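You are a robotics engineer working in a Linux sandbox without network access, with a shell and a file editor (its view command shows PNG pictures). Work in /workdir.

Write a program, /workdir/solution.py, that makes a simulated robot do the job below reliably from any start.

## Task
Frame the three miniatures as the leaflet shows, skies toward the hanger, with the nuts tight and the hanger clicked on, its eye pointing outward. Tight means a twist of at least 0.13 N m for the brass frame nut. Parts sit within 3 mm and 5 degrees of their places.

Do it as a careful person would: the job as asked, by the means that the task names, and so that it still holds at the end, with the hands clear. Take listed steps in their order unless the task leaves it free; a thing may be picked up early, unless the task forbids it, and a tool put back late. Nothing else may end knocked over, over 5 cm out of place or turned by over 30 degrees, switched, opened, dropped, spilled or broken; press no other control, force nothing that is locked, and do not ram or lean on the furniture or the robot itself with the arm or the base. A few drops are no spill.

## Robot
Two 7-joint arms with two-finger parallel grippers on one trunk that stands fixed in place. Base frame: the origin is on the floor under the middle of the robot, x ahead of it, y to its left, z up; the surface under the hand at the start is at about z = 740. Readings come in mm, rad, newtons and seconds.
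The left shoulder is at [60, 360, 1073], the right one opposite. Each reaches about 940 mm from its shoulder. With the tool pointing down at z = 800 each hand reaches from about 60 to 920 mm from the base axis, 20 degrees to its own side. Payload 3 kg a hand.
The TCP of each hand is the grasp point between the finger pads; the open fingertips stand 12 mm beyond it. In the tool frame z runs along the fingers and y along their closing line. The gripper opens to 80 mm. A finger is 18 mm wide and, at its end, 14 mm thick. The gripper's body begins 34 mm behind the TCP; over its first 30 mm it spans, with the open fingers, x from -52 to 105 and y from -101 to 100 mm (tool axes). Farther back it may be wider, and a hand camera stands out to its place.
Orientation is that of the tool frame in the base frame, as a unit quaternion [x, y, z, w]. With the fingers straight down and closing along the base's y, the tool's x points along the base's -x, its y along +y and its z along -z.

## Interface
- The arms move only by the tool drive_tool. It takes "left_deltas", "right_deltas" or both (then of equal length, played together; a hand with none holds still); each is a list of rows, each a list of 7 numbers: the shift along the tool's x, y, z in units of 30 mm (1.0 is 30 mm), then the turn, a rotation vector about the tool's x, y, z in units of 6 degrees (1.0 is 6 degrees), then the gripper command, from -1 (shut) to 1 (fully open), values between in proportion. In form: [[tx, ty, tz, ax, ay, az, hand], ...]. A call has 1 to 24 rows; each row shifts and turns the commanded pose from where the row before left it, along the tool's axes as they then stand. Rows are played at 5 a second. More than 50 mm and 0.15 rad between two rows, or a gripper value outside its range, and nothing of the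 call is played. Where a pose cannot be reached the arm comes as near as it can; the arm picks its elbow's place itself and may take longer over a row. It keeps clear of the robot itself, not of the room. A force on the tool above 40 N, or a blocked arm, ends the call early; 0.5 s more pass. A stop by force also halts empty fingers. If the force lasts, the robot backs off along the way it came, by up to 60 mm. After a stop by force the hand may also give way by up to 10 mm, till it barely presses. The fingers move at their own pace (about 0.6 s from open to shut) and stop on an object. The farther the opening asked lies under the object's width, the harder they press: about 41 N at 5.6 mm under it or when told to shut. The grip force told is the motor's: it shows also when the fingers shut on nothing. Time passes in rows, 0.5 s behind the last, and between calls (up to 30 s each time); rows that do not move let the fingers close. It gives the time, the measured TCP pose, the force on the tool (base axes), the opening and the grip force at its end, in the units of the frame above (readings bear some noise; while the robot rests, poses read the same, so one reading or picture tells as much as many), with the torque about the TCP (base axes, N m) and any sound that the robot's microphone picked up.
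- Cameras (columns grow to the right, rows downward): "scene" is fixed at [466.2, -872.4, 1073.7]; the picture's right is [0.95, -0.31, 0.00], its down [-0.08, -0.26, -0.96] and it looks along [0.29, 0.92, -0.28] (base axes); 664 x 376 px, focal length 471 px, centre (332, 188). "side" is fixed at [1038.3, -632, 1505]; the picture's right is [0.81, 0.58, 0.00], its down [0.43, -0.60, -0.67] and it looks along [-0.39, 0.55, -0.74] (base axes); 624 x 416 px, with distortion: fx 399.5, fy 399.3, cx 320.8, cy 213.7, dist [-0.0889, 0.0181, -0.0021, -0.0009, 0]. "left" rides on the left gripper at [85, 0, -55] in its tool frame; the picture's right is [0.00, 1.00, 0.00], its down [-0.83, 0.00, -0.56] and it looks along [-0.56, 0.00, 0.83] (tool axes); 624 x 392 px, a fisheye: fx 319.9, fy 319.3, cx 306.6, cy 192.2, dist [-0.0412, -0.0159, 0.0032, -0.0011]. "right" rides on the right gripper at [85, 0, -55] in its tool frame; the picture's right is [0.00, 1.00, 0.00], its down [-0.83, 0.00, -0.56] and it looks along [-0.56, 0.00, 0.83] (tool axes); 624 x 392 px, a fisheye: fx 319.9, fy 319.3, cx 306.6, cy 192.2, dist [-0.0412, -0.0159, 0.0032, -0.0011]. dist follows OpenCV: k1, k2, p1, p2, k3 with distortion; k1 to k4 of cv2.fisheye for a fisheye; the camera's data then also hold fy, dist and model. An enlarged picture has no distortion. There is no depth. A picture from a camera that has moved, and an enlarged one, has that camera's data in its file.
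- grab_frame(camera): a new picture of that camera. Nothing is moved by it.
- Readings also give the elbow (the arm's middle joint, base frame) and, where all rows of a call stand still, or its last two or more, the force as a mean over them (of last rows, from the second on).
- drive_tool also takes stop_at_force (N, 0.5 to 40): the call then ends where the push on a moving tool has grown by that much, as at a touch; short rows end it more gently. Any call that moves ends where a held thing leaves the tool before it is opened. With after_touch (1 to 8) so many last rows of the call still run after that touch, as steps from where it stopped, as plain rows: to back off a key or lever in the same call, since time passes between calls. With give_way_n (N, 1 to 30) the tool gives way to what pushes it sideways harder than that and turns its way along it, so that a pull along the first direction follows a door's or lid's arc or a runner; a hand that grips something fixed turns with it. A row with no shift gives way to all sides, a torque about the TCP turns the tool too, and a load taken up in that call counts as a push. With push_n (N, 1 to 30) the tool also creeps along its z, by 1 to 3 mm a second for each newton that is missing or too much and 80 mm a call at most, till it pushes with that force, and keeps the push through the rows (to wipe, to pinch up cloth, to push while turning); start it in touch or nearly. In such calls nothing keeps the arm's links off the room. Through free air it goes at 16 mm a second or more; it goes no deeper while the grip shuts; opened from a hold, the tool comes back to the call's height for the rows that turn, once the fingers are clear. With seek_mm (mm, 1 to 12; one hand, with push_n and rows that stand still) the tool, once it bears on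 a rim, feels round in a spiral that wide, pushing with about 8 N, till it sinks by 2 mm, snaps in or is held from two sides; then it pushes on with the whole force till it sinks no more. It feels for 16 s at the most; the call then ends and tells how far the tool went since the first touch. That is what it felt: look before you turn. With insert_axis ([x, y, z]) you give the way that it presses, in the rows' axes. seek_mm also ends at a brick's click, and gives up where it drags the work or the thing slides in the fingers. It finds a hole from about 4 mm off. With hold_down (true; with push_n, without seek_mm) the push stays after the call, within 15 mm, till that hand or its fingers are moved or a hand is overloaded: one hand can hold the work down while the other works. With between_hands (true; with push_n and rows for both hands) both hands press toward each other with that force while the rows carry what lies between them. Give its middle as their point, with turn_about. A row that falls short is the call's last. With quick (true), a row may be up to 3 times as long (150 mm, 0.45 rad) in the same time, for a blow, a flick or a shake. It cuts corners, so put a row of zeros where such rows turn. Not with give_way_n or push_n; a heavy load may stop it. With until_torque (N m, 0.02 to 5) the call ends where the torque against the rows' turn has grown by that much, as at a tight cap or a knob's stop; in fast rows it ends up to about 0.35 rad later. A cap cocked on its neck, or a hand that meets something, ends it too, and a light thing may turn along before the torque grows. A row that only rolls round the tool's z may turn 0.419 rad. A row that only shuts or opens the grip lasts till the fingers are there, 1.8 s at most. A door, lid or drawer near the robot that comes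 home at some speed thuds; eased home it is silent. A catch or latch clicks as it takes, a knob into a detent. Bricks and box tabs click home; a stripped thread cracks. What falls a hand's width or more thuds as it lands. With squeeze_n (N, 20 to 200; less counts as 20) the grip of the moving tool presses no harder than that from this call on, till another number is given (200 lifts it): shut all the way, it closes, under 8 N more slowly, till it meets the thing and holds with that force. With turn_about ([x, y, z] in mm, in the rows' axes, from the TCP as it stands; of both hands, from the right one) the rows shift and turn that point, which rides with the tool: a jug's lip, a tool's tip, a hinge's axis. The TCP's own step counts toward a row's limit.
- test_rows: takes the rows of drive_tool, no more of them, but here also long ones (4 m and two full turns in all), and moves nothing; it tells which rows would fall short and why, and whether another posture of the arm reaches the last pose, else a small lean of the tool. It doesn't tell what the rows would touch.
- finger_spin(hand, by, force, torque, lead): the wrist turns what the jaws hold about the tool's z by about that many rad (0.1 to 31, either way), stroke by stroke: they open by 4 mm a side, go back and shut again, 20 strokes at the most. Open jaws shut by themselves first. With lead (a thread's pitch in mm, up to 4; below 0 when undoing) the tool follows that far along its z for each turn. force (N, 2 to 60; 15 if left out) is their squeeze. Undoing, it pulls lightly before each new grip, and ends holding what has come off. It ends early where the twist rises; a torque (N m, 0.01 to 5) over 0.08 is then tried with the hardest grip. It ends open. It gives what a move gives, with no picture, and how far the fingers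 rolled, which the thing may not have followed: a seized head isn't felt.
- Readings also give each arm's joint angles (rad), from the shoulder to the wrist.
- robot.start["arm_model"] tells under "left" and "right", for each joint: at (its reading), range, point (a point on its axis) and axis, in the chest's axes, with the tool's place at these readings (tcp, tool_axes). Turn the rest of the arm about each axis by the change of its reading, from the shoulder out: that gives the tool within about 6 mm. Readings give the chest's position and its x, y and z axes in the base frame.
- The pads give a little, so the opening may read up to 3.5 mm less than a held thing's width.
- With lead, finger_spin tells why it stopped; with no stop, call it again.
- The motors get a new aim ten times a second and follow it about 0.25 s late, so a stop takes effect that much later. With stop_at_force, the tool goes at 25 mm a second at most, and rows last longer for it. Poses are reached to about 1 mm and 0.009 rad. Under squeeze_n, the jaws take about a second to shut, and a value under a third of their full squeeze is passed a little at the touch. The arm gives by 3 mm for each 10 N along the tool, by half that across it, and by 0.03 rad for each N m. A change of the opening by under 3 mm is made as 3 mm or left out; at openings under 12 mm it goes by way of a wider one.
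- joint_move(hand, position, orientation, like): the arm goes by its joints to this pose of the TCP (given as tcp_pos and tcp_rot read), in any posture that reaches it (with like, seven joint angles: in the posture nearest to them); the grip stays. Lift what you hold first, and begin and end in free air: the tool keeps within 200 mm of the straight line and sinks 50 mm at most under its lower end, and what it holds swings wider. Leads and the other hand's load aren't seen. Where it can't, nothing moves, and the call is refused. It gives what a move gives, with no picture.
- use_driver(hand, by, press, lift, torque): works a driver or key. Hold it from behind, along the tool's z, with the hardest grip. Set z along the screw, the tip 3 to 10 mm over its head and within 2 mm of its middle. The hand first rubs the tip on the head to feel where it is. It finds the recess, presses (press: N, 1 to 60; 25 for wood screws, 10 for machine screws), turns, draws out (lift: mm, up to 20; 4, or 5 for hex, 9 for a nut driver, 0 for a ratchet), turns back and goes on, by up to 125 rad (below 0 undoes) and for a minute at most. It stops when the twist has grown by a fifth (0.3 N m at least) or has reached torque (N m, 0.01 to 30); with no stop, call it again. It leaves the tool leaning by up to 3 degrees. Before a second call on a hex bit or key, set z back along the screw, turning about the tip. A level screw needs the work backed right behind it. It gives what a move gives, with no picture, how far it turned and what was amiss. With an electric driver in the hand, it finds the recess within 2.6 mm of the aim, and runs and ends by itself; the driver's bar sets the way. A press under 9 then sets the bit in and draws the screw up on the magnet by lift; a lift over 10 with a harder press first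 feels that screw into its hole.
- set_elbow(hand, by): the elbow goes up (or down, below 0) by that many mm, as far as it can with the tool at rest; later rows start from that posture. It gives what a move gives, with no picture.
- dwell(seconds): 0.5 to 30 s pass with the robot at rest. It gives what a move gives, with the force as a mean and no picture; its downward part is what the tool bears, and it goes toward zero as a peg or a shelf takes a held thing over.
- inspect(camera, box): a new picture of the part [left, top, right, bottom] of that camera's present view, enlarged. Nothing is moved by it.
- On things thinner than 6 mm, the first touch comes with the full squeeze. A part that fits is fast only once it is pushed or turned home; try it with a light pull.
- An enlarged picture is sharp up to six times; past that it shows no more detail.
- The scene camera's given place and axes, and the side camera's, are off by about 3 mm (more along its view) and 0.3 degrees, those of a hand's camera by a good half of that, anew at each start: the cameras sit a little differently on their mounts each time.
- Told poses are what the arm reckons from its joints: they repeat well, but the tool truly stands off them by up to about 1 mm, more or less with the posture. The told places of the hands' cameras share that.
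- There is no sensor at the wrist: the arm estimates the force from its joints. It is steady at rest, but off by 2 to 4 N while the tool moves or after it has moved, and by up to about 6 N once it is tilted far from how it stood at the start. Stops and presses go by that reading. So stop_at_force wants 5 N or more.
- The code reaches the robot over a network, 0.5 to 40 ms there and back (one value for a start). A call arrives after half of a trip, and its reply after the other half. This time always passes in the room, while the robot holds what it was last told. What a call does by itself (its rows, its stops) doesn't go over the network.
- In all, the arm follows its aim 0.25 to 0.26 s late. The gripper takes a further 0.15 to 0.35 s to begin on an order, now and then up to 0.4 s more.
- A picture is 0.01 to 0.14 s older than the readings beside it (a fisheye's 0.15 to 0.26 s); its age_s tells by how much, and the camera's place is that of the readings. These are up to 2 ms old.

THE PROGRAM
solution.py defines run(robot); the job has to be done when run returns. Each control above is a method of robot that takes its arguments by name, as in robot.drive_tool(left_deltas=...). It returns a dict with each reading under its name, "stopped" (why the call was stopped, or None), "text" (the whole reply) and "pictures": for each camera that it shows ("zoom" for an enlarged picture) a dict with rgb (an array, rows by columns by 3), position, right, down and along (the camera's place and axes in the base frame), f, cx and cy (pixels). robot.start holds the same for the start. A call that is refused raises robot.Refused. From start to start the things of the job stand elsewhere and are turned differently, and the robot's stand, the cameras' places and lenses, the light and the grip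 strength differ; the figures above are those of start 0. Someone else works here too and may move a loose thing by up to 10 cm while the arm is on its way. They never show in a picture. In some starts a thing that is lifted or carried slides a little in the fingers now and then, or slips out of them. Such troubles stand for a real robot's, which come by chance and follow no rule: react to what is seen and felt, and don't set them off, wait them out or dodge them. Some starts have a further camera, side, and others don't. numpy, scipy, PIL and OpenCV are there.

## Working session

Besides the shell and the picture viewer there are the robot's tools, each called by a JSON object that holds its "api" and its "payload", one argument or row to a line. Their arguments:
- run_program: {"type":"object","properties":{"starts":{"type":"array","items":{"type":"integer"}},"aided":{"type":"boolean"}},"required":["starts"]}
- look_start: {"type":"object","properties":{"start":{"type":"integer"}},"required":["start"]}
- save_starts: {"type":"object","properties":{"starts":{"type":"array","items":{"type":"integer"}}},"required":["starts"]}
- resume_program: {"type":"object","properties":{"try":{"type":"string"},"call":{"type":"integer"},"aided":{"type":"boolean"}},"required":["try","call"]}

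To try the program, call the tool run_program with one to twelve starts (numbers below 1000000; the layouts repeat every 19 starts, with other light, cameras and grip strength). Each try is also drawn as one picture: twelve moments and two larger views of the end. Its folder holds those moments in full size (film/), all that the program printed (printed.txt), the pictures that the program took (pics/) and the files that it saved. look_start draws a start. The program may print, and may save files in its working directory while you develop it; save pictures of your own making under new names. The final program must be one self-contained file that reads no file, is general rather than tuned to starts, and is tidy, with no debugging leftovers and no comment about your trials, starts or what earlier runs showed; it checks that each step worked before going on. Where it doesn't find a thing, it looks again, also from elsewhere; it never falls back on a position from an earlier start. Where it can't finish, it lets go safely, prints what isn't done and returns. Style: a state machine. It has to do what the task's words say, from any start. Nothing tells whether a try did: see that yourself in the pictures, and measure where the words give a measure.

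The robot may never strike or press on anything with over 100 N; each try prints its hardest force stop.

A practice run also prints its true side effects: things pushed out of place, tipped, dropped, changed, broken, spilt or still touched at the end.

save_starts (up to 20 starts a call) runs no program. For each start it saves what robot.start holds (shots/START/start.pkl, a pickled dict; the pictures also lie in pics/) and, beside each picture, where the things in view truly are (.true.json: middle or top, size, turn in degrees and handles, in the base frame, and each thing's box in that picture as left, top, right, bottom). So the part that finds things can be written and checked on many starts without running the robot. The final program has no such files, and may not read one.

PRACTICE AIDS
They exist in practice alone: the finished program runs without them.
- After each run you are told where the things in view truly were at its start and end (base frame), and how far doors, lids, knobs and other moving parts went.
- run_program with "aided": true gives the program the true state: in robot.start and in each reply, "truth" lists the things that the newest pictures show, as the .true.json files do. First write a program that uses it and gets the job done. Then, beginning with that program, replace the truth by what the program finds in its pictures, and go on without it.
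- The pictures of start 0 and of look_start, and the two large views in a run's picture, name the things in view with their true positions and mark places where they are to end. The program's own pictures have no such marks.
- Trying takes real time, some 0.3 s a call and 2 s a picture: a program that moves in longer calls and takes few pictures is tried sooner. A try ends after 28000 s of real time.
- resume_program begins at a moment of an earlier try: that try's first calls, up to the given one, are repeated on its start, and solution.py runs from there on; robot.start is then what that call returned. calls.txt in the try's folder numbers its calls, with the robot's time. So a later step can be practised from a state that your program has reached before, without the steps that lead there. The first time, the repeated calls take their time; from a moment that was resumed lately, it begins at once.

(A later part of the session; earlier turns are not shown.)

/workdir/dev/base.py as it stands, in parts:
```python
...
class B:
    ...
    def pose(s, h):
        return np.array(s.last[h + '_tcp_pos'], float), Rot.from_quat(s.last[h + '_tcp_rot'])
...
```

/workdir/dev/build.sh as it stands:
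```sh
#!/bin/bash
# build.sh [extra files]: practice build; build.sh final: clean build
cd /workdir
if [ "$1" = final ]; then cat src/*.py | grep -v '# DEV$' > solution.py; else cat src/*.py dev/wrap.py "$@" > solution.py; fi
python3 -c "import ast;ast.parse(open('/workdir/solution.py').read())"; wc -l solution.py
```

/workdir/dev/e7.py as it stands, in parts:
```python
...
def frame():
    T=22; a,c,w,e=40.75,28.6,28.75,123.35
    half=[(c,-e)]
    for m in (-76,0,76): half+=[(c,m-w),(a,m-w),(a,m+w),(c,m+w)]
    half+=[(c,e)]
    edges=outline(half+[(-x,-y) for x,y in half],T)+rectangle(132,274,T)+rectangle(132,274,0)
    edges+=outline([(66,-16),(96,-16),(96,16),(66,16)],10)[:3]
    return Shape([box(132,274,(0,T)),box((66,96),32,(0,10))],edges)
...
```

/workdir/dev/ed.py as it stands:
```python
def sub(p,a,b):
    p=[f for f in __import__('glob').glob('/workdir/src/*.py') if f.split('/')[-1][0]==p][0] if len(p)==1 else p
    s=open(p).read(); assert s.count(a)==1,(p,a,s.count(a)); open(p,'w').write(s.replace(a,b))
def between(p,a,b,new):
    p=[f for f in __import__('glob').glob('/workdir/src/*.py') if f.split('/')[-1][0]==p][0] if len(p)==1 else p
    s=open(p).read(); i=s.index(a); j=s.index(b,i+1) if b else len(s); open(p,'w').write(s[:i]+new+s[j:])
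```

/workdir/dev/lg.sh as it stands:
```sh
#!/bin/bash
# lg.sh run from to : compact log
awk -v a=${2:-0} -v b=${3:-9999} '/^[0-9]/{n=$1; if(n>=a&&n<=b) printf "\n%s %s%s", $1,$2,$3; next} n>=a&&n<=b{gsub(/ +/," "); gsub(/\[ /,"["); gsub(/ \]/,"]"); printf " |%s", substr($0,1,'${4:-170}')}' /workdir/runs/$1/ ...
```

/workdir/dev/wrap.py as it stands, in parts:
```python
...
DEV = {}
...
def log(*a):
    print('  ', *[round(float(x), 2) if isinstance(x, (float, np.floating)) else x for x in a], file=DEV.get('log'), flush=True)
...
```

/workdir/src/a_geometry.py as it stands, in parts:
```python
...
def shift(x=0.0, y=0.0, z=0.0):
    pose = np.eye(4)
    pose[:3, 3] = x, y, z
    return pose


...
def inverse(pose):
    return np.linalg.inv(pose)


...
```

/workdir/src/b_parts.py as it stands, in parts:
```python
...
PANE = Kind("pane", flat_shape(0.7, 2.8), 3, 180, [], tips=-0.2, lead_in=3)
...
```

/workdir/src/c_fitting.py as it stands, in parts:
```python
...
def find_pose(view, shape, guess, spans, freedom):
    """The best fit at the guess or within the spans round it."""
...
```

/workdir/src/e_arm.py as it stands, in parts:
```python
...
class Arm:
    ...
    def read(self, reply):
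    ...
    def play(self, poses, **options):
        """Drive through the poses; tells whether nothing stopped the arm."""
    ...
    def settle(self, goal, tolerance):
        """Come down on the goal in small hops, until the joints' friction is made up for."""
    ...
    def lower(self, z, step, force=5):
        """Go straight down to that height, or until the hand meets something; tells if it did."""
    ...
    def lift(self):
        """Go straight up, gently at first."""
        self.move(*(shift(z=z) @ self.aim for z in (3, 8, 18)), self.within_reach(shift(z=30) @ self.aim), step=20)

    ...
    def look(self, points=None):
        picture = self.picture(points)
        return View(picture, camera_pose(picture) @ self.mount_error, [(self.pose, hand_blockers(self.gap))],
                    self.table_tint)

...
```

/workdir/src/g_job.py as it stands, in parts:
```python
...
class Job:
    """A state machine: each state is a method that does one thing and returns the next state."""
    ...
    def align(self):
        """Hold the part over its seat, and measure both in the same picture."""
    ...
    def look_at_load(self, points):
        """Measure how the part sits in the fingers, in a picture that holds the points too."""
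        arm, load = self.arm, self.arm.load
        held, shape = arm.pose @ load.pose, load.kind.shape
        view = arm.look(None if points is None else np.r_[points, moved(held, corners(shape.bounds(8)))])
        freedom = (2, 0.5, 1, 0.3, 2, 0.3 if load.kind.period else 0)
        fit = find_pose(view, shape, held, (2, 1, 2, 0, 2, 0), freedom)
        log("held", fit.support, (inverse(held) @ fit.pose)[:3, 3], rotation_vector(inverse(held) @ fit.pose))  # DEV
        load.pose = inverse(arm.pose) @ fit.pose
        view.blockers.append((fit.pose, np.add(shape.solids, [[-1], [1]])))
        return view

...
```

View /workdir/dev/v.png

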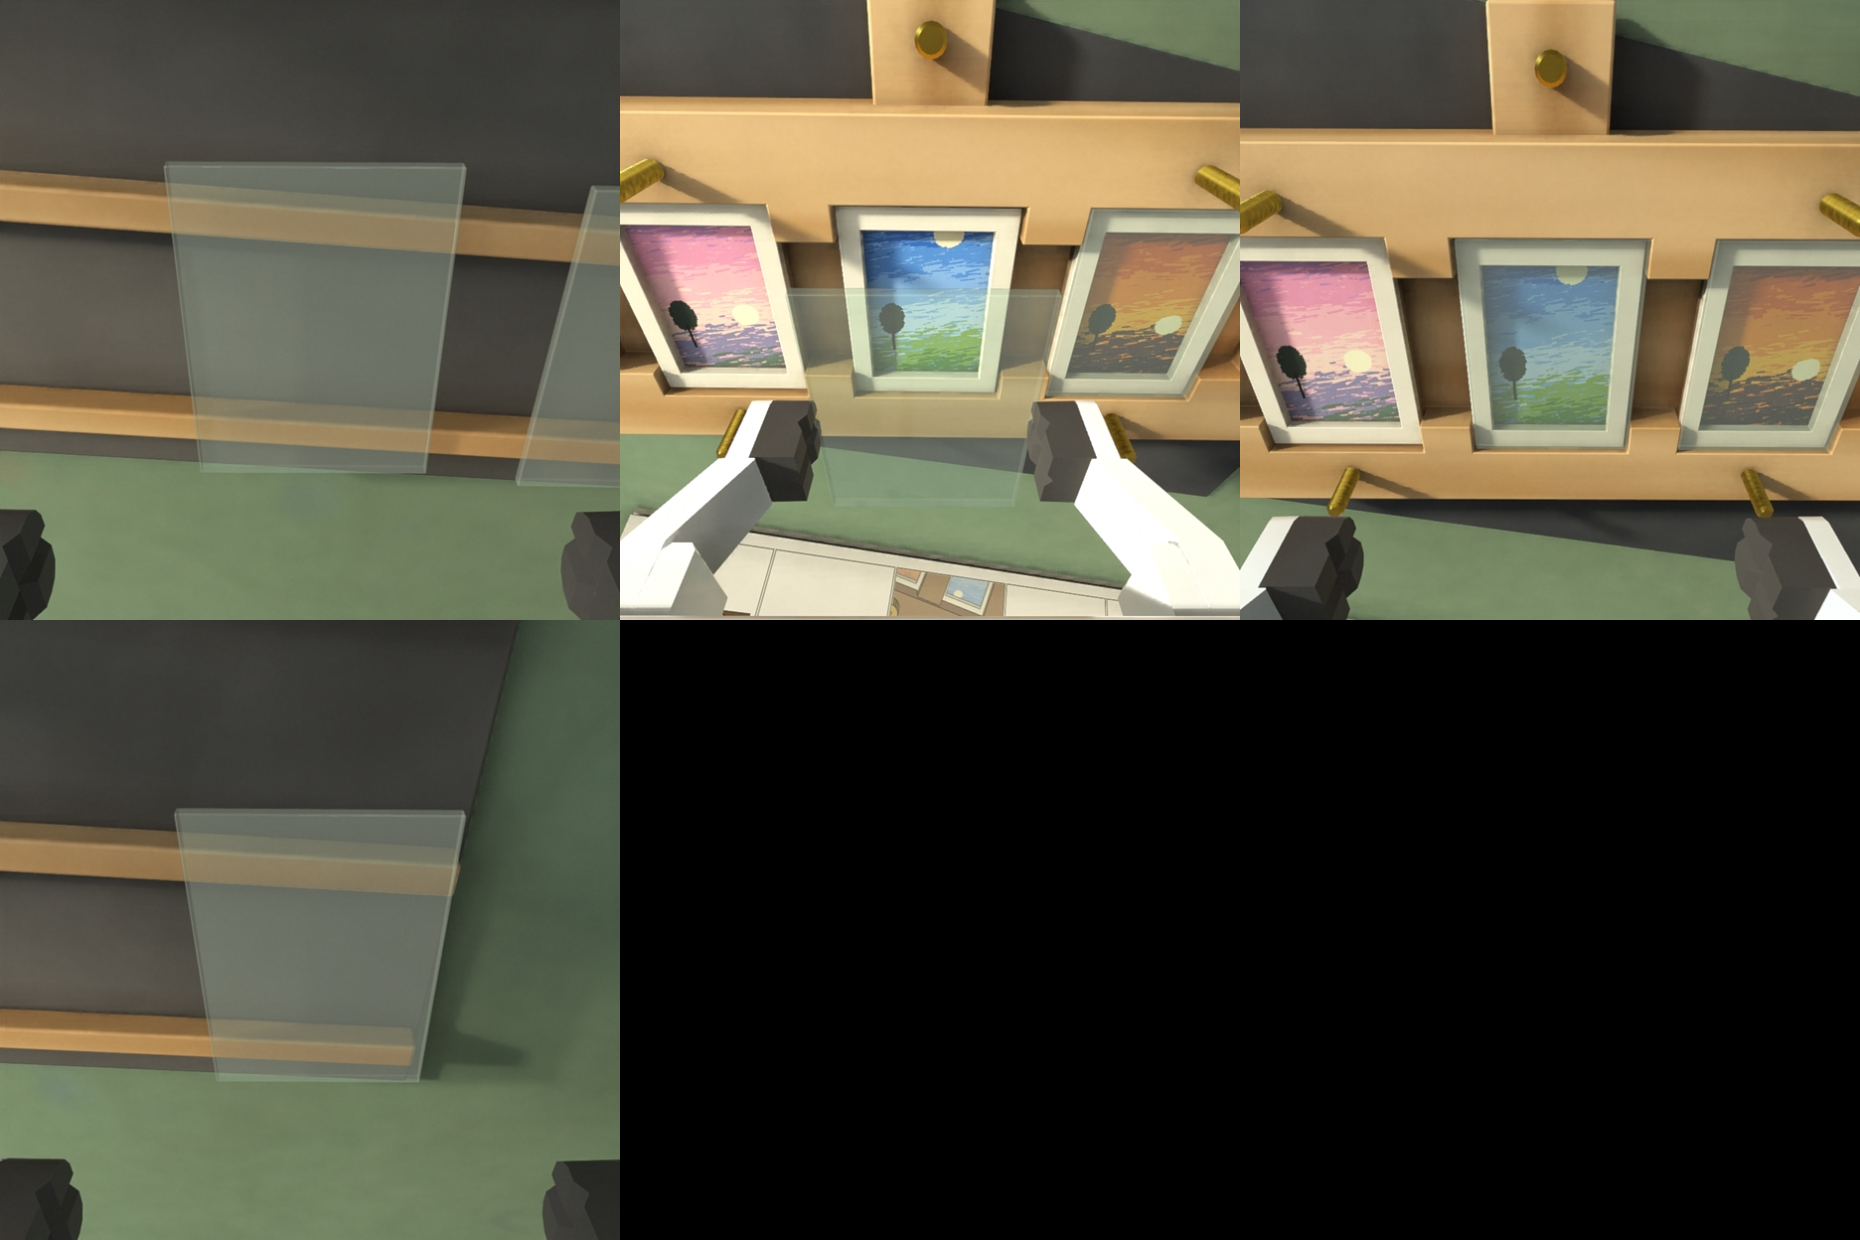

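```bash
cd /workdir; cat > /tmp/e.py <<'E'
exec(open('dev/ed.py').read())
sub('g','''        freedom = (2, 0.5, 1, 0.3, 2, 0.3 if load.kind.period else 0)
        fit = find_pose(view, shape, held, (2, 1, 2, 0, 2, 0), freedom)
''','''        depth = 0.05 if load.kind is PANE else 2  # glass shows too faintly to tell its distance
        freedom = (2, 0.5, depth / 2, 0.3, depth, 0.3 if load.kind.period else 0)
        fit = find_pose(view, shape, held, (3, 1, depth, 0, depth, 0), freedom)
''')
E
python3 /tmp/e.py
cat > dev/e8.py <<'E'
_run = run
def tail(): return DEV['robot'].last['text'].split('\n')[-1][:330]
def extra(): return ' | '.join(l for l in DEV['robot'].last['text'].split('\n') if not l.startswith(('left_', 'right_', 'chest', 'time:', 'left joints', 'right joints', 'stops so far')))[:400]
def true_near(name, p):
    t = min([t for t in DEV['truth'] if t['name'].endswith(name)], key=lambda t: np.hypot(*(t['centre'] - p)[:2]))
    return np.array(t['centre']), t['foot_top_z'], t['yaw']
def seek_test(self):
    arm = self.arm
    for off in ((0, 0), (1.8, 0), (0, 1.8), (-2.2, -1.8), (0, 0)):
        tool = self.scene.frame.pose @ self.target @ inverse(arm.load.pose)
        arm.settle(shift(z=7) @ tool @ shift(*off), 0.3)
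        arm.lower(tool[2, 3] - 5, step=1.2)
        log('off', off, arm.pose[:3, 3] - tool[:3, 3], self.robot.last['left_ft_force'], self.robot.last['left_torque'])
        t0 = self.robot.last['time']
        arm.play([arm.aim] * 2, push_n=8, seek_mm=3)
        log('seek', self.robot.last['time'] - t0, arm.pose[:3, 3] - tool[:3, 3], self.robot.last['left_ft_force'], self.robot.last['left_torque'], extra())
        arm.play([arm.aim] * 2); log('still', arm.pose[:3, 3] - tool[:3, 3])
        arm.look(); log('true', true_near('pane', tool[:3, 3]), true_near('back', tool[:3, 3]))
        arm.aim = arm.pose
        arm.lift(); log('lifted', arm.pose[:3, 3] - arm.aim[:3, 3])
        self.align()
def run(robot):
    global RESUME, patch
    base = '/workdir/runs/010_start21/ck/'
    if robot.start['time'] < 700:
        RESUME = base + '0202_insert.pkl'
        def patch(job): Job.prepare = seek_test
    else: RESUME = base + '0558_plan.pkl'
    _run(robot)
E
dev/build.sh dev/e8.py
```

```text
1491 solution.py
```

{"api": "resume_program", "payload": {
  "try": "010_start21",
  "call": 201,
  "aided": true
}}

```text
start 21: the program ran to its end; ended at 542 s after 52 calls; force stops 0; side effects: frame pane2 is still touched; picture: runs/011_start21/film.png
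truly, at the start (base frame, mm): frame back middle [835.0, 120.0, 763.0], turned 99.0 degrees; pink dawn miniature middle [715.0, 460.0, 754.0], turned -90.0 degrees; cream spacer middle [602.0, 534.0, 754.0], turned -91.0 degrees; clear pane middle [824.0, 560.0, 753.0], turned -87.0 degrees; blue noon miniature middle [715.0, 372.0, 754.0], turned -90.0 degrees; cream spacer middle [603.0, 460.0, 754.0], turned -90.0 degrees; clear pane middle [825.0, 480.0, 753.0], turned -86.0 degrees; orange dusk miniature middle [715.0, 548.0, 754.0], turned -90.0 degrees; cream spacer middle [601.0, 374.0, 754.0], turned -90.0 degrees; clear pane middle [826.0, 361.0, 753.0], turned -94.0 degrees; short frame bar middle [775.0, -61.0, 748.0], turned -90.0 degrees; short frame bar middle [797.0, -130.0, 748.0], turned -87.0 degrees; short frame bar middle [686.0, -336.0, 748.0], turned 77.0 degrees; short frame bar middle [848.0, -206.0, 748.0], turned -67.0 degrees; long frame rail middle [562.0, 15.0, 745.0], turned 91.0 degrees; long frame rail middle [636.0, 144.0, 745.0], turned -92.0 degrees
truly, at the end (base frame, mm): frame back middle [741.0, 139.0, 763.0], turned 93.0 degrees; pink dawn miniature middle [761.0, 63.0, 754.0], turned 93.0 degrees; cream spacer middle [761.0, 63.0, 759.0], turned -87.0 degrees; clear pane middle [824.0, 560.0, 753.0], turned -87.0 degrees; blue noon miniature middle [756.0, 139.0, 754.0], turned 93.0 degrees; cream spacer middle [756.0, 139.0, 759.0], turned -87.0 degrees; clear pane middle [825.0, 480.0, 753.0], turned -86.0 degrees; orange dusk miniature middle [752.0, 216.0, 754.0], turned 93.0 degrees; cream spacer middle [752.0, 216.0, 759.0], turned -86.0 degrees; clear pane middle [754.0, 210.0, 809.0], turned -86.0 degrees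; short frame bar middle [775.0, -61.0, 748.0], turned -90.0 degrees; short frame bar middle [797.0, -130.0, 748.0], turned -87.0 degrees; short frame bar middle [686.0, -336.0, 748.0], turned 77.0 degrees; short frame bar middle [848.0, -206.0, 748.0], turned -67.0 degrees; long frame rail middle [562.0, 15.0, 745.0], turned 91.0 degrees; long frame rail middle [636.0, 144.0, 745.0], turned -92.0 degrees
```

```bash
cd /workdir; grep -v -E 'settle|lifted|still' runs/011_start21/log.txt | sed -e 's/array//g; s/  */ /g' | cut -c1-420
```

```text
0 seek_test [6] t=394 real=0
 off (0, 0) [0.39 0.05 0.66] [-0.2, -0.2, -1.4] [0.07, -0.03, 0.21]
 seek 17.1 [-4.41 1.05 -1.54] [-6.7, -3.8, 9.5] [0.25, 0.01, 0.42] the left tool went since the first touch: [-5.2, 1.3, -0.2]
 true (([756., 197., 762.]), [760.0, 764.0], -82.0) (([752., 119., 763.]), [742.0, 784.0], 99.0)
 held 0.9 [ 0.11 0.25 -0.01] [-0.06 -0.03 0.21]
 frame 0.94 [ 8. -2.93 -0.66] [768.32 123.15 742.87] [0.16 0.48] -171.62 [0.06 0.05 0.1 0.07 0.08 0.03]
 off (1.8, 0) [-1.7 -0.6 2.67] [-1.6, -0.1, 0.5] [-0.05, -0.26, 0.09]
 seek 17.1 [-1.3 2.1 -0.53] [-5.4, -1.7, 8.3] [-0.1, -0.28, 0.33] the left tool went since the first touch: [0.3, 2.4, -2.5]
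 true (([755., 200., 762.]), [761.0, 764.0], -84.0) (([749., 122., 763.]), [742.0, 784.0], 97.0)
 held 0.68 [-0.71 -0.04 -0. ] [-0.36 -0.04 0.05]
 frame 0.94 [ 2.62 -2.87 0.24] [765.31 125.61 743.08] [0.12 0.55] -173.04 [0.07 0.05 0.09 0.07 0.08 0.03]
 off (0, 1.8) [ 0.29 0.16 -0.29] [0.0, 0.4, 1.3] [-0.01, -0.09, 0.12]
 seek 17.1 [-0.41 4.86 -0.69] [-6.4, -0.9, 7.5] [0.04, -0.05, 0.32] the left tool went since the first touch: [-0.7, 4.3, -0.2]
 true (([754., 205., 762.]), [760.0, 764.0], -85.0) (([745., 128., 763.]), [742.0, 784.0], 95.0)
 held 0.71 [ 0.21 -0.05 -0.01] [-0.16 -0.04 0.2 ]
 frame 0.87 [ 3.24 -4.66 0.08] [761.52 129.84 743.12] [0.11 0.56] -174.81 [0.07 0.06 0.1 0.07 0.08 0.04]
 off (-2.2, -1.8) [ 2.34 -1.64 2.35] [-2.0, 2.3, -0.3] [-0.25, -0.27, 0.06]
 seek 17.1 [ 1.34 2.66 -0.75] [-0.8, -8.5, 7.5] [0.08, -0.16, 0.4] the left tool went since the first touch: [-2.2, 4.4, -2.9]
 true (([754., 207., 763.]), [761.0, 765.0], -86.0) (([745., 130., 763.]), [742.0, 784.0], 94.0)
 held 0.71 [ 0.23 0.7 -0. ] [ 0.18 -0. -0.34]
 frame 0.94 [ 0.33 -5.08 -0.12] [760.74 134.87 742.98] [0.1 0.51] -175.81 [0.07 0.05 0.09 0.07 0.08 0.04]
 off (0, 0) [ 0.41 -0.46 -0.33] [-1.5, 0.1, 1.3] [0.01, -0.2, 0.02]
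 seek 17.2 [-1.69 3.14 -0.73] [-6.1, -4.1, 9.5] [0.04, -0.23, 0.41] the left tool went since the first touch: [-2.3, 3.6, -0.1]
 true (([752., 214., 763.]), [761.0, 765.0], -87.0) (([741., 136., 763.]), [742.0, 784.0], 94.0)
 held 0.6 [ 0. 0.07 -0. ] [ 0.02 -0.03 0.11]
 frame 0.88 [ 3.15 -6.02 -0.02] [757.15 140.64 742.93] [0.09 0.56] -176.66 [0.07 0.06 0.1 0.07 0.08 0.03]
```

{"api": "resume_program", "payload": {
  "try": "010_start21",
  "call": 557,
  "aided": true
}}

```text
start 21: the program ran to its end; ended at 2228 s after 639 calls; force stops 16, the hardest at 44 N; side effects: none; picture: runs/012_start21/film.png
truly, at the start (base frame, mm): frame back middle [835.0, 120.0, 763.0], turned 99.0 degrees; pink dawn miniature middle [715.0, 460.0, 754.0], turned -90.0 degrees; cream spacer middle [602.0, 534.0, 754.0], turned -91.0 degrees; clear pane middle [824.0, 560.0, 753.0], turned -87.0 degrees; blue noon miniature middle [715.0, 372.0, 754.0], turned -90.0 degrees; cream spacer middle [603.0, 460.0, 754.0], turned -90.0 degrees; clear pane middle [825.0, 480.0, 753.0], turned -86.0 degrees; orange dusk miniature middle [715.0, 548.0, 754.0], turned -90.0 degrees; cream spacer middle [601.0, 374.0, 754.0], turned -90.0 degrees; clear pane middle [826.0, 361.0, 753.0], turned -94.0 degrees; short frame bar middle [775.0, -61.0, 748.0], turned -90.0 degrees; short frame bar middle [797.0, -130.0, 748.0], turned -87.0 degrees; short frame bar middle [686.0, -336.0, 748.0], turned 77.0 degrees; short frame bar middle [848.0, -206.0, 748.0], turned -67.0 degrees; long frame rail middle [562.0, 15.0, 745.0], turned 91.0 degrees; long frame rail middle [636.0, 144.0, 745.0], turned -92.0 degrees
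truly, at the end (base frame, mm): frame back middle [687.0, 113.0, 763.0], turned 111.0 degrees; pink dawn miniature middle [728.0, 46.0, 754.0], turned 111.0 degrees; cream spacer middle [728.0, 47.0, 759.0], turned -69.0 degrees; clear pane middle [728.0, 46.0, 762.0], turned -70.0 degrees; blue noon miniature middle [702.0, 117.0, 754.0], turned 110.0 degrees; cream spacer middle [700.0, 117.0, 759.0], turned -69.0 degrees; clear pane middle [701.0, 117.0, 762.0], turned -69.0 degrees; orange dusk miniature middle [675.0, 189.0, 754.0], turned 110.0 degrees; cream spacer middle [675.0, 189.0, 759.0], turned -70.0 degrees; clear pane middle [675.0, 189.0, 762.0], turned -70.0 degrees; short frame bar middle [662.0, 223.0, 764.0], turned 110.0 degrees; short frame bar middle [741.0, 11.0, 764.0], turned -69.0 degrees; short frame bar middle [688.0, 151.0, 764.0], turned 110.0 degrees; short frame bar middle [717.0, 84.0, 770.0], turned 113.0 degrees; long frame rail middle [567.0, 14.0, 745.0], turned 96.0 degrees; long frame rail middle [584.0, 141.0, 745.0], turned -83.0 degrees
Setback: the fingers landed on something beside the nut.
Setback: the fingers landed on something beside the nut.
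Setback: the fingers landed on something beside the nut.
Setback: the fingers landed on something beside the nut.
Setback: the fingers landed on something beside the nut.
Setback: the fingers landed on something beside the nut.
Setback: the fingers landed on something beside the nut.
Setback: the work makes no headway.
Setback: the fingers landed on something beside the nut.
Setback: the nut is not where it was seen.
Not done: nut, nut, nut, nut, hanger
```

```bash
cd /workdir; dev/lg.sh 012_start21 0 999 230
```

```text
0 plan[15] | pick left nut [572.25 183.86 755.4] -60.0 0.0 467.06 0.8
0 look[15] | examine nut 0.92 [-4.22 -0.9 0.93] [568.02 182.95 740.93] 0.75
3 grasp[15] | settle 0 [0.13 -0.49 0.06] -0.1 | grasp 33 [0.33 -0.09 6.66] stopped in row 5 (le | SETBACK the fingers landed on something beside the nut
7 survey[15] | survey 0.66 ('fram', 708, 126, 741, -164, 0.66) ('nut', 627, -34, 741, 0, 0.99) ('nut', 569, 183, 741, 0, 0.91) ('nut', 745, -197, 741, 0, 0.86) ('nut', 912, -136, 741, 0, 0.58) ('hang', 675, -119, 741, 80, 0.77)
26 plan[15] | pick left nut [568.55 182.81 756.32] -90.0 0.0 463.78 0.8
26 look[15] | examine nut 0.92 [-0.78 0.39 0.15] [567.78 183.2 741.07] 0.55
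28 grasp[15] | settle 0 [0.09 -0.24 -0.29] -0.16 | grasp 33 [0.69 -0.64 6.51] stopped in row 5 (le | SETBACK the fingers landed on something beside the nut
32 survey[15] | survey 0.62 ('fram', 709, 125, 743, -164, 0.62) ('nut', 909, -136, 741, 0, 1.06) ('nut', 746, -196, 741, 0, 0.96) ('nut', 569, 182, 741, 0, 0.95) ('nut', 627, -35, 741, 0, 0.95) ('hang', 677, -120, 742, -109, 0.8)
50 plan[15] | pick left nut [568.73 182.35 756.31] -15.0 0.0 464.1 0.8
50 look[15] | examine nut 0.93 [-0.51 0.91 0.21] [568.23 183.25 741.11] 0.8
52 grasp[15] | settle 1 [-0.12 -0.15 0.09] -0.17 | grasp 33 [-0.12 -0.25 6.09] stopped in row 5 (le | SETBACK the fingers landed on something beside the nut
57 survey[15] | survey 0.66 ('fram', 709, 125, 736, -164, 0.66) ('nut', 627, -34, 741, 0, 1.13) ('nut', 568, 182, 741, 0, 0.92) ('nut', 910, -136, 741, 0, 0.92) ('nut', 746, -197, 741, 0, 0.84) ('hang', 675, -119, 742, 76, 0.73)
76 plan[15] | pick left nut [568.41 182.16 756.32] -120.0 0.0 463.86 0.8
76 look[15] | examine nut 0.93 [-1.44 0.74 -1.11] [566.97 182.89 739.81] 0.68
78 grasp[15] | settle 0 [-0.1 -0.42 0.95] 0.1 | grasp 33 [0.2 -0.42 6.65] stopped in row 5 (le | SETBACK the fingers landed on something beside the nut
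82 survey[15] | survey 0.62 ('fram', 708, 127, 740, -164, 0.62) ('nut', 627, -34, 741, 0, 0.98) ('nut', 746, -197, 741, 0, 0.95) ('nut', 569, 183, 741, 0, 0.91) ('nut', 912, -136, 741, 0, 0.56) ('hang', 675, -118, 741, 75, 0.7)
100 plan[15] | pick left nut [568.71 182.93 756.32] 15.0 0.0 463.89 0.8
100 look[15] | examine nut 0.94 [-0.85 0.45 -0.25] [567.86 183.38 740.67] 0.63
102 grasp[15] | settle 1 [0.2 -0.28 -0.5] 0.17 | grasp 33 [-0.3 -0.58 6.8] stopped in row 5 (le | SETBACK the fingers landed on something beside the nut
107 survey[15] | survey 0.66 ('fram', 709, 125, 743, -164, 0.66) ('nut', 910, -136, 741, 0, 1.05) ('nut', 569, 183, 741, 0, 0.95) ('nut', 745, -196, 741, 0, 0.91) ('nut', 627, -35, 741, 0, 0.9) ('hang', 676, -119, 742, -107, 0.78)
125 plan[15] | pick left nut [568.67 182.52 756.31] -165.0 0.0 463.99 0.8
125 look[15] | examine nut 0.91 [-1.96 0.53 -0.9] [566.72 183.06 740.01] 0.49
128 grasp[15] | settle 0 [0.47 -0.16 0.19] -0.05 | grasp 33 [0.37 0.04 6.49] stopped in row 5 (le | SETBACK the fingers landed on something beside the nut
132 survey[15] | survey 0.66 ('fram', 709, 125, 736, -164, 0.66) ('nut', 627, -35, 741, 0, 1.07) ('nut', 569, 182, 741, 0, 0.94) ('nut', 910, -136, 741, 0, 0.88) ('nut', 746, -197, 741, 0, 0.85) ('hang', 675, -119, 742, -106, 0.71)
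151 plan[15] | pick left nut [568.61 182.16 756.31] 45.0 0.0 464.04 0.8
151 look[15] | examine nut 0.89 [-0.74 1.46 0.14] [567.87 183.63 741.05] 0.42
153 grasp[15] | settle 1 [-0. -0.41 -0.09] -0.18 | grasp 33 [0.5 -0.71 6.61] stopped in row 5 (le | SETBACK the fingers landed on something beside the nut
158 survey[15] | survey 0.67 ('fram', 707, 126, 741, -164, 0.67) ('nut', 626, -35, 741, 0, 1.01) ('nut', 569, 183, 741, 0, 0.92) ('nut', 746, -197, 741, 0, 0.89) ('nut', 913, -137, 741, 0, 0.51) ('hang', 675, -120, 742, -102, 0.79)
176 plan[15] | SETBACK the work makes no headway
177 survey[15] | survey 0.63 ('fram', 709, 125, 743, -164, 0.63) ('nut', 627, -34, 741, 0, 1.11) ('nut', 909, -136, 741, 0, 1.01) ('nut', 745, -196, 741, 0, 0.96) ('nut', 568, 182, 741, 0, 0.95) ('hang', 676, -119, 742, -106, 0.8)
195 plan[15] | pick left nut [568.43 182.44 756.31] 165.0 0.0 463.79 0.8
195 look[15] | examine nut 0.87 [-1.29 0.64 -0.22] [567.14 183.08 740.69] 0.41
198 grasp[15] | settle 1 [0.02 -0.05 -0.14] -0.17 | grasp 33 [0.92 0.25 6.86] stopped in row 4 (le | SETBACK the fingers landed on something beside the nut
203 survey[15] | survey 0.67 ('fram', 709, 125, 736, -164, 0.67) ('nut', 627, -34, 741, 0, 1.12) ('nut', 569, 182, 741, 0, 0.94) ('nut', 911, -134, 741, 0, 0.9) ('nut', 747, -196, 741, 0, 0.83) ('hang', 676, -119, 742, 77, 0.72)
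223 plan[15] | pick left nut [627.32 -33.71 756.35] -75.0 0.0 612.58 0.8
223 look[15] | examine nut 0.88 [0.63 -1.53 -0.09] [627.95 -35.24 740.86] 0.63
225 grasp[15] | settle 1 [-0.44 -0.27 0.44] -0.05 | grasp 33 [-0.84 -0.17 -0.56] 
231 align[15] | held 0.91 [0.11 -0.05 -0.56] [0.01 -0.58 0.] | frame 0.54 [-4.31 0.11 -2.93] [708.08 128.65 733.15] [-0.02 -0.82] -163.62 [0.17 0.16 0.36 0.39 0.14 0.08] | held 0.97 [-0.5 0.23 0.45] [-0.2 0.49 -0.] | post 0.6 [0.49 -2.98 0.01] [0.05 0.2 0.19]
235 insert[15] | settle 9 [0.83 -0.4 1.49] 0.01 | insert nut [1.13 -0.3 15.39] 0.78 608.38 stopped in row 4 (le
250 align[15] | held 0.7 [0.53 -0.99 0.89] [0.01 1.08 -0.] | frame 0.57 [1.06 3.22 -4.09] [711.95 125.37 729.23] [-0.18 -1.63] -163.84 [0.18 0.18 0.35 0.39 0.14 0.1] | held 0.77 [0.27 -0.3 -0.13] [0.84 -0.11 0.] | post 0.61 [0.54 -3.52 0.07] [0.06 0.2 0.19]
254 insert[15] | settle 9 [-0.46 1.14 -1.8] -0.12 | insert nut [-0.36 0.74 12.2] 2.63 607.5 stopped in row 4 (le
268 align[15] | held 0.38 [-0.45 -0.12 0.18] [0.03 0.45 0.] | frame 0.65 [6.17 3.12 -4.06] [717.25 116.52 725.47] [-0.25 -1.54] -163.62 [0.21 0.14 0.31 0.38 0.12 0.07] | held 0.26 [0.87 0.25 1.63] [-0.02 -1.3 -0.] | post 0.51 [-0.98 -1.4 0.07] [0.06 0.21 0.19]
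272 insert[15] | settle 1 [-0.08 -0.14 0.87] -0.08 | insert nut [-0.64 0.45 15.04] 2.34 616.41 stopped in row 4 (le
276 align[15] | held 0.42 [-0.72 0.01 -1.12] [0.03 0.4 0.] | frame 0.6 [0.07 -0.51 0.11] [716.78 116.27 725.62] [-0.28 -1.78] -163.67 [0.18 0.13 0.29 0.38 0.12 0.07] | held 0.27 [2.16 0.36 0.98] [-0.13 0.57 -0.] | post 0.51 [-2.01 1.06 -0.11] [0.06 0.21 0.19]
280 insert[15] | settle 9 [0.78 -0.22 -0.42] 0.39 | insert nut [0.35 -1.02 13.82] 2.7 611.91 stopped in row 4 (le
295 align[15] | held 0.39 [-1.12 -0.03 -0.13] [-0.04 0.33 -0.] | frame 0.6 [3.14 -1.36 0.34] [716.47 112.48 726.1] [-0.33 -1.5] -163.08 [0.19 0.13 0.29 0.38 0.12 0.06] | held 0.24 [-0.8 0.9 1.07] [-0.09 0.51 -0.] | post 0.42 [0.25 -0.38 0.03] [0.07 0.21 0.2]
299 insert[15] | settle 7 [0.35 0.12 -0.08] -0.07 | insert nut [0.95 0.49 13.93] 2.77 611.98 stopped in row 4 (le
310 align[15] | held 0.4 [-0.12 0.12 -0.57] [-0.05 1.22 -0.] | frame 0.67 [0.78 -0.29 -3.33] [716.57 110.94 722.92] [-0.45 -2.58] -162.81 [0.17 0.13 0.29 0.38 0.12 0.06] | held 0.28 [-1.13 -0.36 0.55] [-0.06 0.67 -0.] | post 0.42 [-1.04 2.47 -0.12] [0.07 0.21 0.19]
314 insert[15] | settle 9 [0.53 2.08 4.42] -0.07 | insert nut [0.54 0.5 18.39] 4.72 606.8 stopped in row 3 (le
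329 set_down[15] | set_down [656. 282. 740.] 3.33
334 plan[15] | pick left nut [655.62 281.67 755.4] -58.0 0.0 524.59 0.8
334 look[15] | examine nut 1.0 [-2.86 8.92 0.8] [650.27 289.37 740.8] 0.97
336 grasp[15] | settle 1 [-0.08 0.1 -0.13] 0.2 | grasp 33 [0.12 -0.3 -0.73] 
343 align[15] | held 0.93 [0.41 -0.9 -0.67] [-0.11 0.07 0.] | frame 0.64 [0.42 -0.43 -1.87] [716.33 110.04 721.19] [-0.56 -3.56] -162.9 [0.17 0.13 0.31 0.39 0.13 0.07] | held 0.97 [-0.2 0.52 0.75] [-0.29 -0.28 -0.] | post 0.53 [-1.83 0.14 -0.03] [0.05 0.2 0.19]
347 insert[15] | settle 9 [0.98 1.03 3.64] 0.02 | insert nut [1.58 1.13 17.64] 3.34 618.72 stopped in row 4 (le
362 align[15] | held 0.72 [0.03 0.82 -0.01] [0.08 -1.73 0.] | frame 0.59 [1.51 0.51 0.29] [717.23 108.86 721.58] [-0.56 -3.68] -163.04 [0.17 0.14 0.29 0.38 0.12 0.07] | held 0.59 [-0.08 -1.88 -0.93] [0.84 2.55 -0.01] | post 0.42 [-0.15 -2.82 0.15] [0.06 0.2 0.19]
366 insert[15] | settle 9 [0.76 -0.15 2.47] -0.01 | insert nut [1.66 -0.75 16.77] 4.26 615.14 stopped in row 1 (le
380 align[15] | held 0.79 [0.08 -0.1 -0.3] [0.11 0.08 0.] | frame 0.62 [1.62 0.16 -0.17] [717.85 107.34 721.54] [-0.6 -3.69] -163.04 [0.18 0.14 0.29 0.38 0.12 0.07] | held 0.85 [0.07 0.43 0.07] [0.68 -0.3 0.01] | post 0.56 [-2.54 1.75 -0.14] [0.05 0.19 0.19]
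384 insert[15] | settle 9 [0.89 0.42 2.54] -0.02 | insert nut [0.41 0.81 16.49] 5.07 612.72 stopped in row 4 (le
399 align[15] | held 0.74 [0.19 -0.01 0.08] [-0.06 0.59 -0.] | frame 0.63 [0.98 0.71 0.31] [716.43 107.81 721.85] [-0.69 -3.69] -162.37 [0.18 0.14 0.31 0.39 0.14 0.07] | held 0.44 [0.02 0.18 0.19] [-0.06 -0.61 -0.] | post 0.53 [-1.64 0.9 -0.06] [0.06 0.2 0.19]
403 insert[15] | settle 9 [0.55 0.55 2.31] 0.09 | insert nut [1.13 -0.54 16.17] 4.96 613.27 stopped in row 3 (le
418 align[15] | held 0.75 [-0.14 -0.88 -0.91] [-0.08 0.49 0.] | frame 0.63 [0.51 -0.11 -0.37] [716.46 107.3 721.53] [-0.72 -3.65] -162.4 [0.18 0.14 0.32 0.39 0.14 0.08] | held 0.4 [0.36 -0.36 0.09] [0.2 -1.27 0.] | post 0.55 [-0.64 -1.02 0.1] [0.06 0.2 0.19]
422 insert[15] | settle 5 [0.13 0.16 1.84] 0.05 | insert nut [0.62 0.64 15.91] 5.17 614.93 stopped in row 3 (le
430 align[15] | held 0.74 [-0.51 0.16 0.27] [-0.1 -0.57 -0.] | frame 0.68 [0.5 -0.35 0.23] [716.27 106.69 721.83] [-0.75 -3.61] -162.33 [0.19 0.14 0.31 0.39 0.15 0.08] | held 0.39 [0.28 -0.13 -0.19] [0.2 0.4 0.] | post 0.52 [-2.03 0.64 -0.07] [0.05 0.2 0.19]
434 insert[15] | settle 8 [0.29 0.24 1.45] 0.15 | insert nut [-0.1 -0.64 15.68] 5.29 615.49 stopped in row 4 (le
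445 set_down[15] | set_down [656. 282. 740.] 0.01
451 plan[15] | pick left nut [655.93 281.7 755.4] -57.17 0.0 524.89 0.8
451 look[15] | examine nut 0.97 [-0.01 2.61 1.3] [655.11 284.18 741.3] 0.29
453 grasp[15] | settle 1 [-0.16 -0.31 -0.51] -0.06 | grasp 33 [-0.46 -0.11 0.19] 
459 align[15] | held 0.9 [0.03 0.13 -0.53] [-0.07 -0.16 0.] | frame 0.66 [0.67 -0.71 -0.51] [715.89 105.52 721.4] [-0.79 -3.44] -161.92 [0.17 0.13 0.29 0.38 0.12 0.07] | held 0.94 [0.06 0.66 0.56] [-0.26 -0.05 -0.] | post 0.45 [1.94 -2.75 0.18] [0.06 0.2 0.19]
463 insert[15] | settle 9 [0.9 1.03 2.66] 0.12 | insert nut [1.5 0.53 16.56] 3.29 617.6 stopped in row 4 (le
477 align[15] | held 0.72 [-0.04 -1.21 -0.36] [0.13 0.81 -0.] | frame 0.67 [-0.62 -0.39 -0.2] [715.29 106.01 721.22] [-0.84 -3.64] -162.04 [0.17 0.13 0.32 0.39 0.14 0.07] | held 0.61 [0.57 -0.99 -0.16] [0.8 -0.55 0.] | post 0.57 [-1.21 -0.1 0.04] [0.05 0.2 0.19]
481 insert[15] | settle 9 [0.85 -0.04 2.35] 0.17 | insert nut [1.65 -1.44 16.45] 4.36 611.83 stopped in row 4 (le
496 align[15] | held 0.69 [-0.2 1.16 0.75] [-0.05 1.22 0.] | frame 0.64 [1.47 0.51 0.32] [715.13 104.36 721.69] [-0.86 -3.62] -161.64 [0.19 0.13 0.31 0.39 0.13 0.07] | held 0.57 [-0.06 -0.84 -0.61] [0.78 -0.94 -0.] | post 0.5 [-1.45 0.48 -0.06] [0.06 0.2 0.19]
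500 insert[15] | settle 9 [0.89 0.44 2.03] -0.08 | insert nut [0.81 0.42 16.27] 5.03 610.77 stopped in row 4 (le
514 align[15] | held 0.72 [-0.05 0.08 -0.16] [-0.04 0.01 -0.] | frame 0.65 [0.94 0.03 0.41] [715.39 103.63 722.18] [-0.89 -3.58] -161.79 [0.19 0.15 0.33 0.39 0.15 0.08] | held 0.45 [0.5 -0.99 0.11] [0.38 0.61 -0.01] | post 0.58 [-2.22 1.46 -0.11] [0.05 0.2 0.19]
518 insert[15] | settle 5 [0.02 0.08 1.54] -0.13 | insert nut [0.3 -0.6 15.71] 5.34 605.83 stopped in row 4 (le
527 align[15] | held 0.71 [-0.18 0.08 -0.05] [-0.05 -0.69 -0.] | frame 0.68 [1.65 -0.38 0.17] [713.56 102.69 722.42] [-0.97 -3.56] -160.92 [0.19 0.14 0.33 0.39 0.14 0.07] | held 0.51 [-0.41 0.61 -0.] [0.61 0.7 -0.01] | post 0.49 [-0.78 -0.14 0.06] [0.06 0.21 0.19]
531 insert[15] | settle 7 [0.33 0.28 1.34] -0.09 | insert nut [1.01 0.48 15.53] 5.87 605.2 stopped in row 4 (le
541 align[15] | held 0.73 [0.18 0.92 0.85] [-0. -0.46 -0.] | frame 0.62 [0.5 0.52 -0.19] [714.18 102.42 722.29] [-1.02 -3.51] -160.96 [0.19 0.15 0.32 0.39 0.15 0.09] | held 0.72 [-0.1 -0.45 -0.2] [1.2 0.45 -0.02] | post 0.54 [-2.27 0.21 0.03] [0.05 0.21 0.19]
545 set_down[15] | set_down [656. 282. 740.] 0.34
550 plan[15] | pick left nut [656.42 281.55 755.4] -56.22 0.0 525.39 0.8
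550 look[15] | examine nut 0.94 [-0.1 1.28 1.36] [655.92 282.72 741.36] 0.24
552 grasp[15] | settle 1 [0.24 -0.33 0.04] -0.09 | grasp 33 [0.04 0.07 -0.36] 
558 align[15] | held 0.88 [0.17 0.08 -0.93] [-0.02 -0.25 0.] | frame 0.64 [-1.27 -0.6 -0.71] [713.23 103.28 721.52] [-1.03 -3.66] -160.9 [0.17 0.13 0.31 0.39 0.13 0.07] | held 0.99 [0.39 0.61 0.58] [-0.03 0.18 -0.] | post 0.6 [-1.61 0.81 -0.07] [0.05 0.19 0.19]
562 insert[15] | settle 9 [1.12 0.44 4.08] -0.11 | insert nut [1.52 0.24 17.48] 4.08 612.35 stopped in row 2 (le
577 align[15] | held 0.75 [-0.34 -1.15 -0.61] [0.15 2.06 -0.] | frame 0.62 [-4.89 -0.93 1.37] [709.08 108.63 722.52] [-1.01 -4.17] -161.28 [0.21 0.13 0.28 0.39 0.12 0.07] | held 0.33 [0.91 0.74 -2.09] [0.13 1.2 -0.] | post 0.43 [-3.23 -0.34 0.04] [0.05 0.19 0.2]
582 insert[15] | settle 4 [0.2 0.15 0.86] 0.06 | insert nut [0.7 0.15 14.76] 5.02 597.06 stopped in row 3 (le
589 align[15] | held 0.46 [0.75 0.02 -1.49] [0.02 1.93 -0.] | frame 0.71 [5.28 0.02 -1.37] [711.19 102.41 721.66] [-1.16 -3.73] -159.75 [0.2 0.14 0.31 0.39 0.13 0.07] | held 0.28 [2.04 -0.7 1.32] [0.03 -2.22 0.] | post 0.45 [-0.11 2.1 -0.14] [0.07 0.19 0.19]
593 insert[15] | settle 9 [1.3 1.6 4.72] -0.12 | insert nut [2.2 1.87 19.47] 4.5 597.24 stopped in row 2 (le
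608 align[15] | held 0.54 [-1.58 0.04 -1.76] [0.01 1.42 -0.] | frame 0.58 [-0.12 1.07 0.09] [712.08 103.08 721.72] [-1.16 -3.62] -159.93 [0.19 0.15 0.33 0.38 0.14 0.08] | held 0.32 [-0.15 0.32 0.43] [0.02 1.16 -0.] | post 0.5 [-1. -0.14 -0.01] [0.07 0.19 0.19]
612 insert[15] | settle 9 [0.57 0.77 3.83] -0.15 | insert nut [2.17 0.1 18.39] 5.81 592.41 stopped in row 3 (le
626 align[15] | held 0.45 [-0.43 -0.03 -0.07] [0.05 0.63 -0.] | frame 0.69 [2.63 0.87 0.03] [713.77 101.05 721.85] [-1.11 -3.42] -160.0 [0.19 0.16 0.35 0.38 0.15 0.08] | held 0.34 [0.94 0.09 1.34] [-0.16 0.08 0.] | post 0.45 [-0.43 0.61 -0.03] [0.08 0.2 0.19]
630 set_down[15] | set_down [656. 282. 740.] -1.34
635 plan[15] | pick left nut [655.25 281.91 755.4] -55.14 0.0 524.2 0.8
635 look[15] | examine nut 0.41 [-5.97 6.9 5.43] [647.29 286.37 745.43] 12.42 | SETBACK the nut is not where it was seen
```

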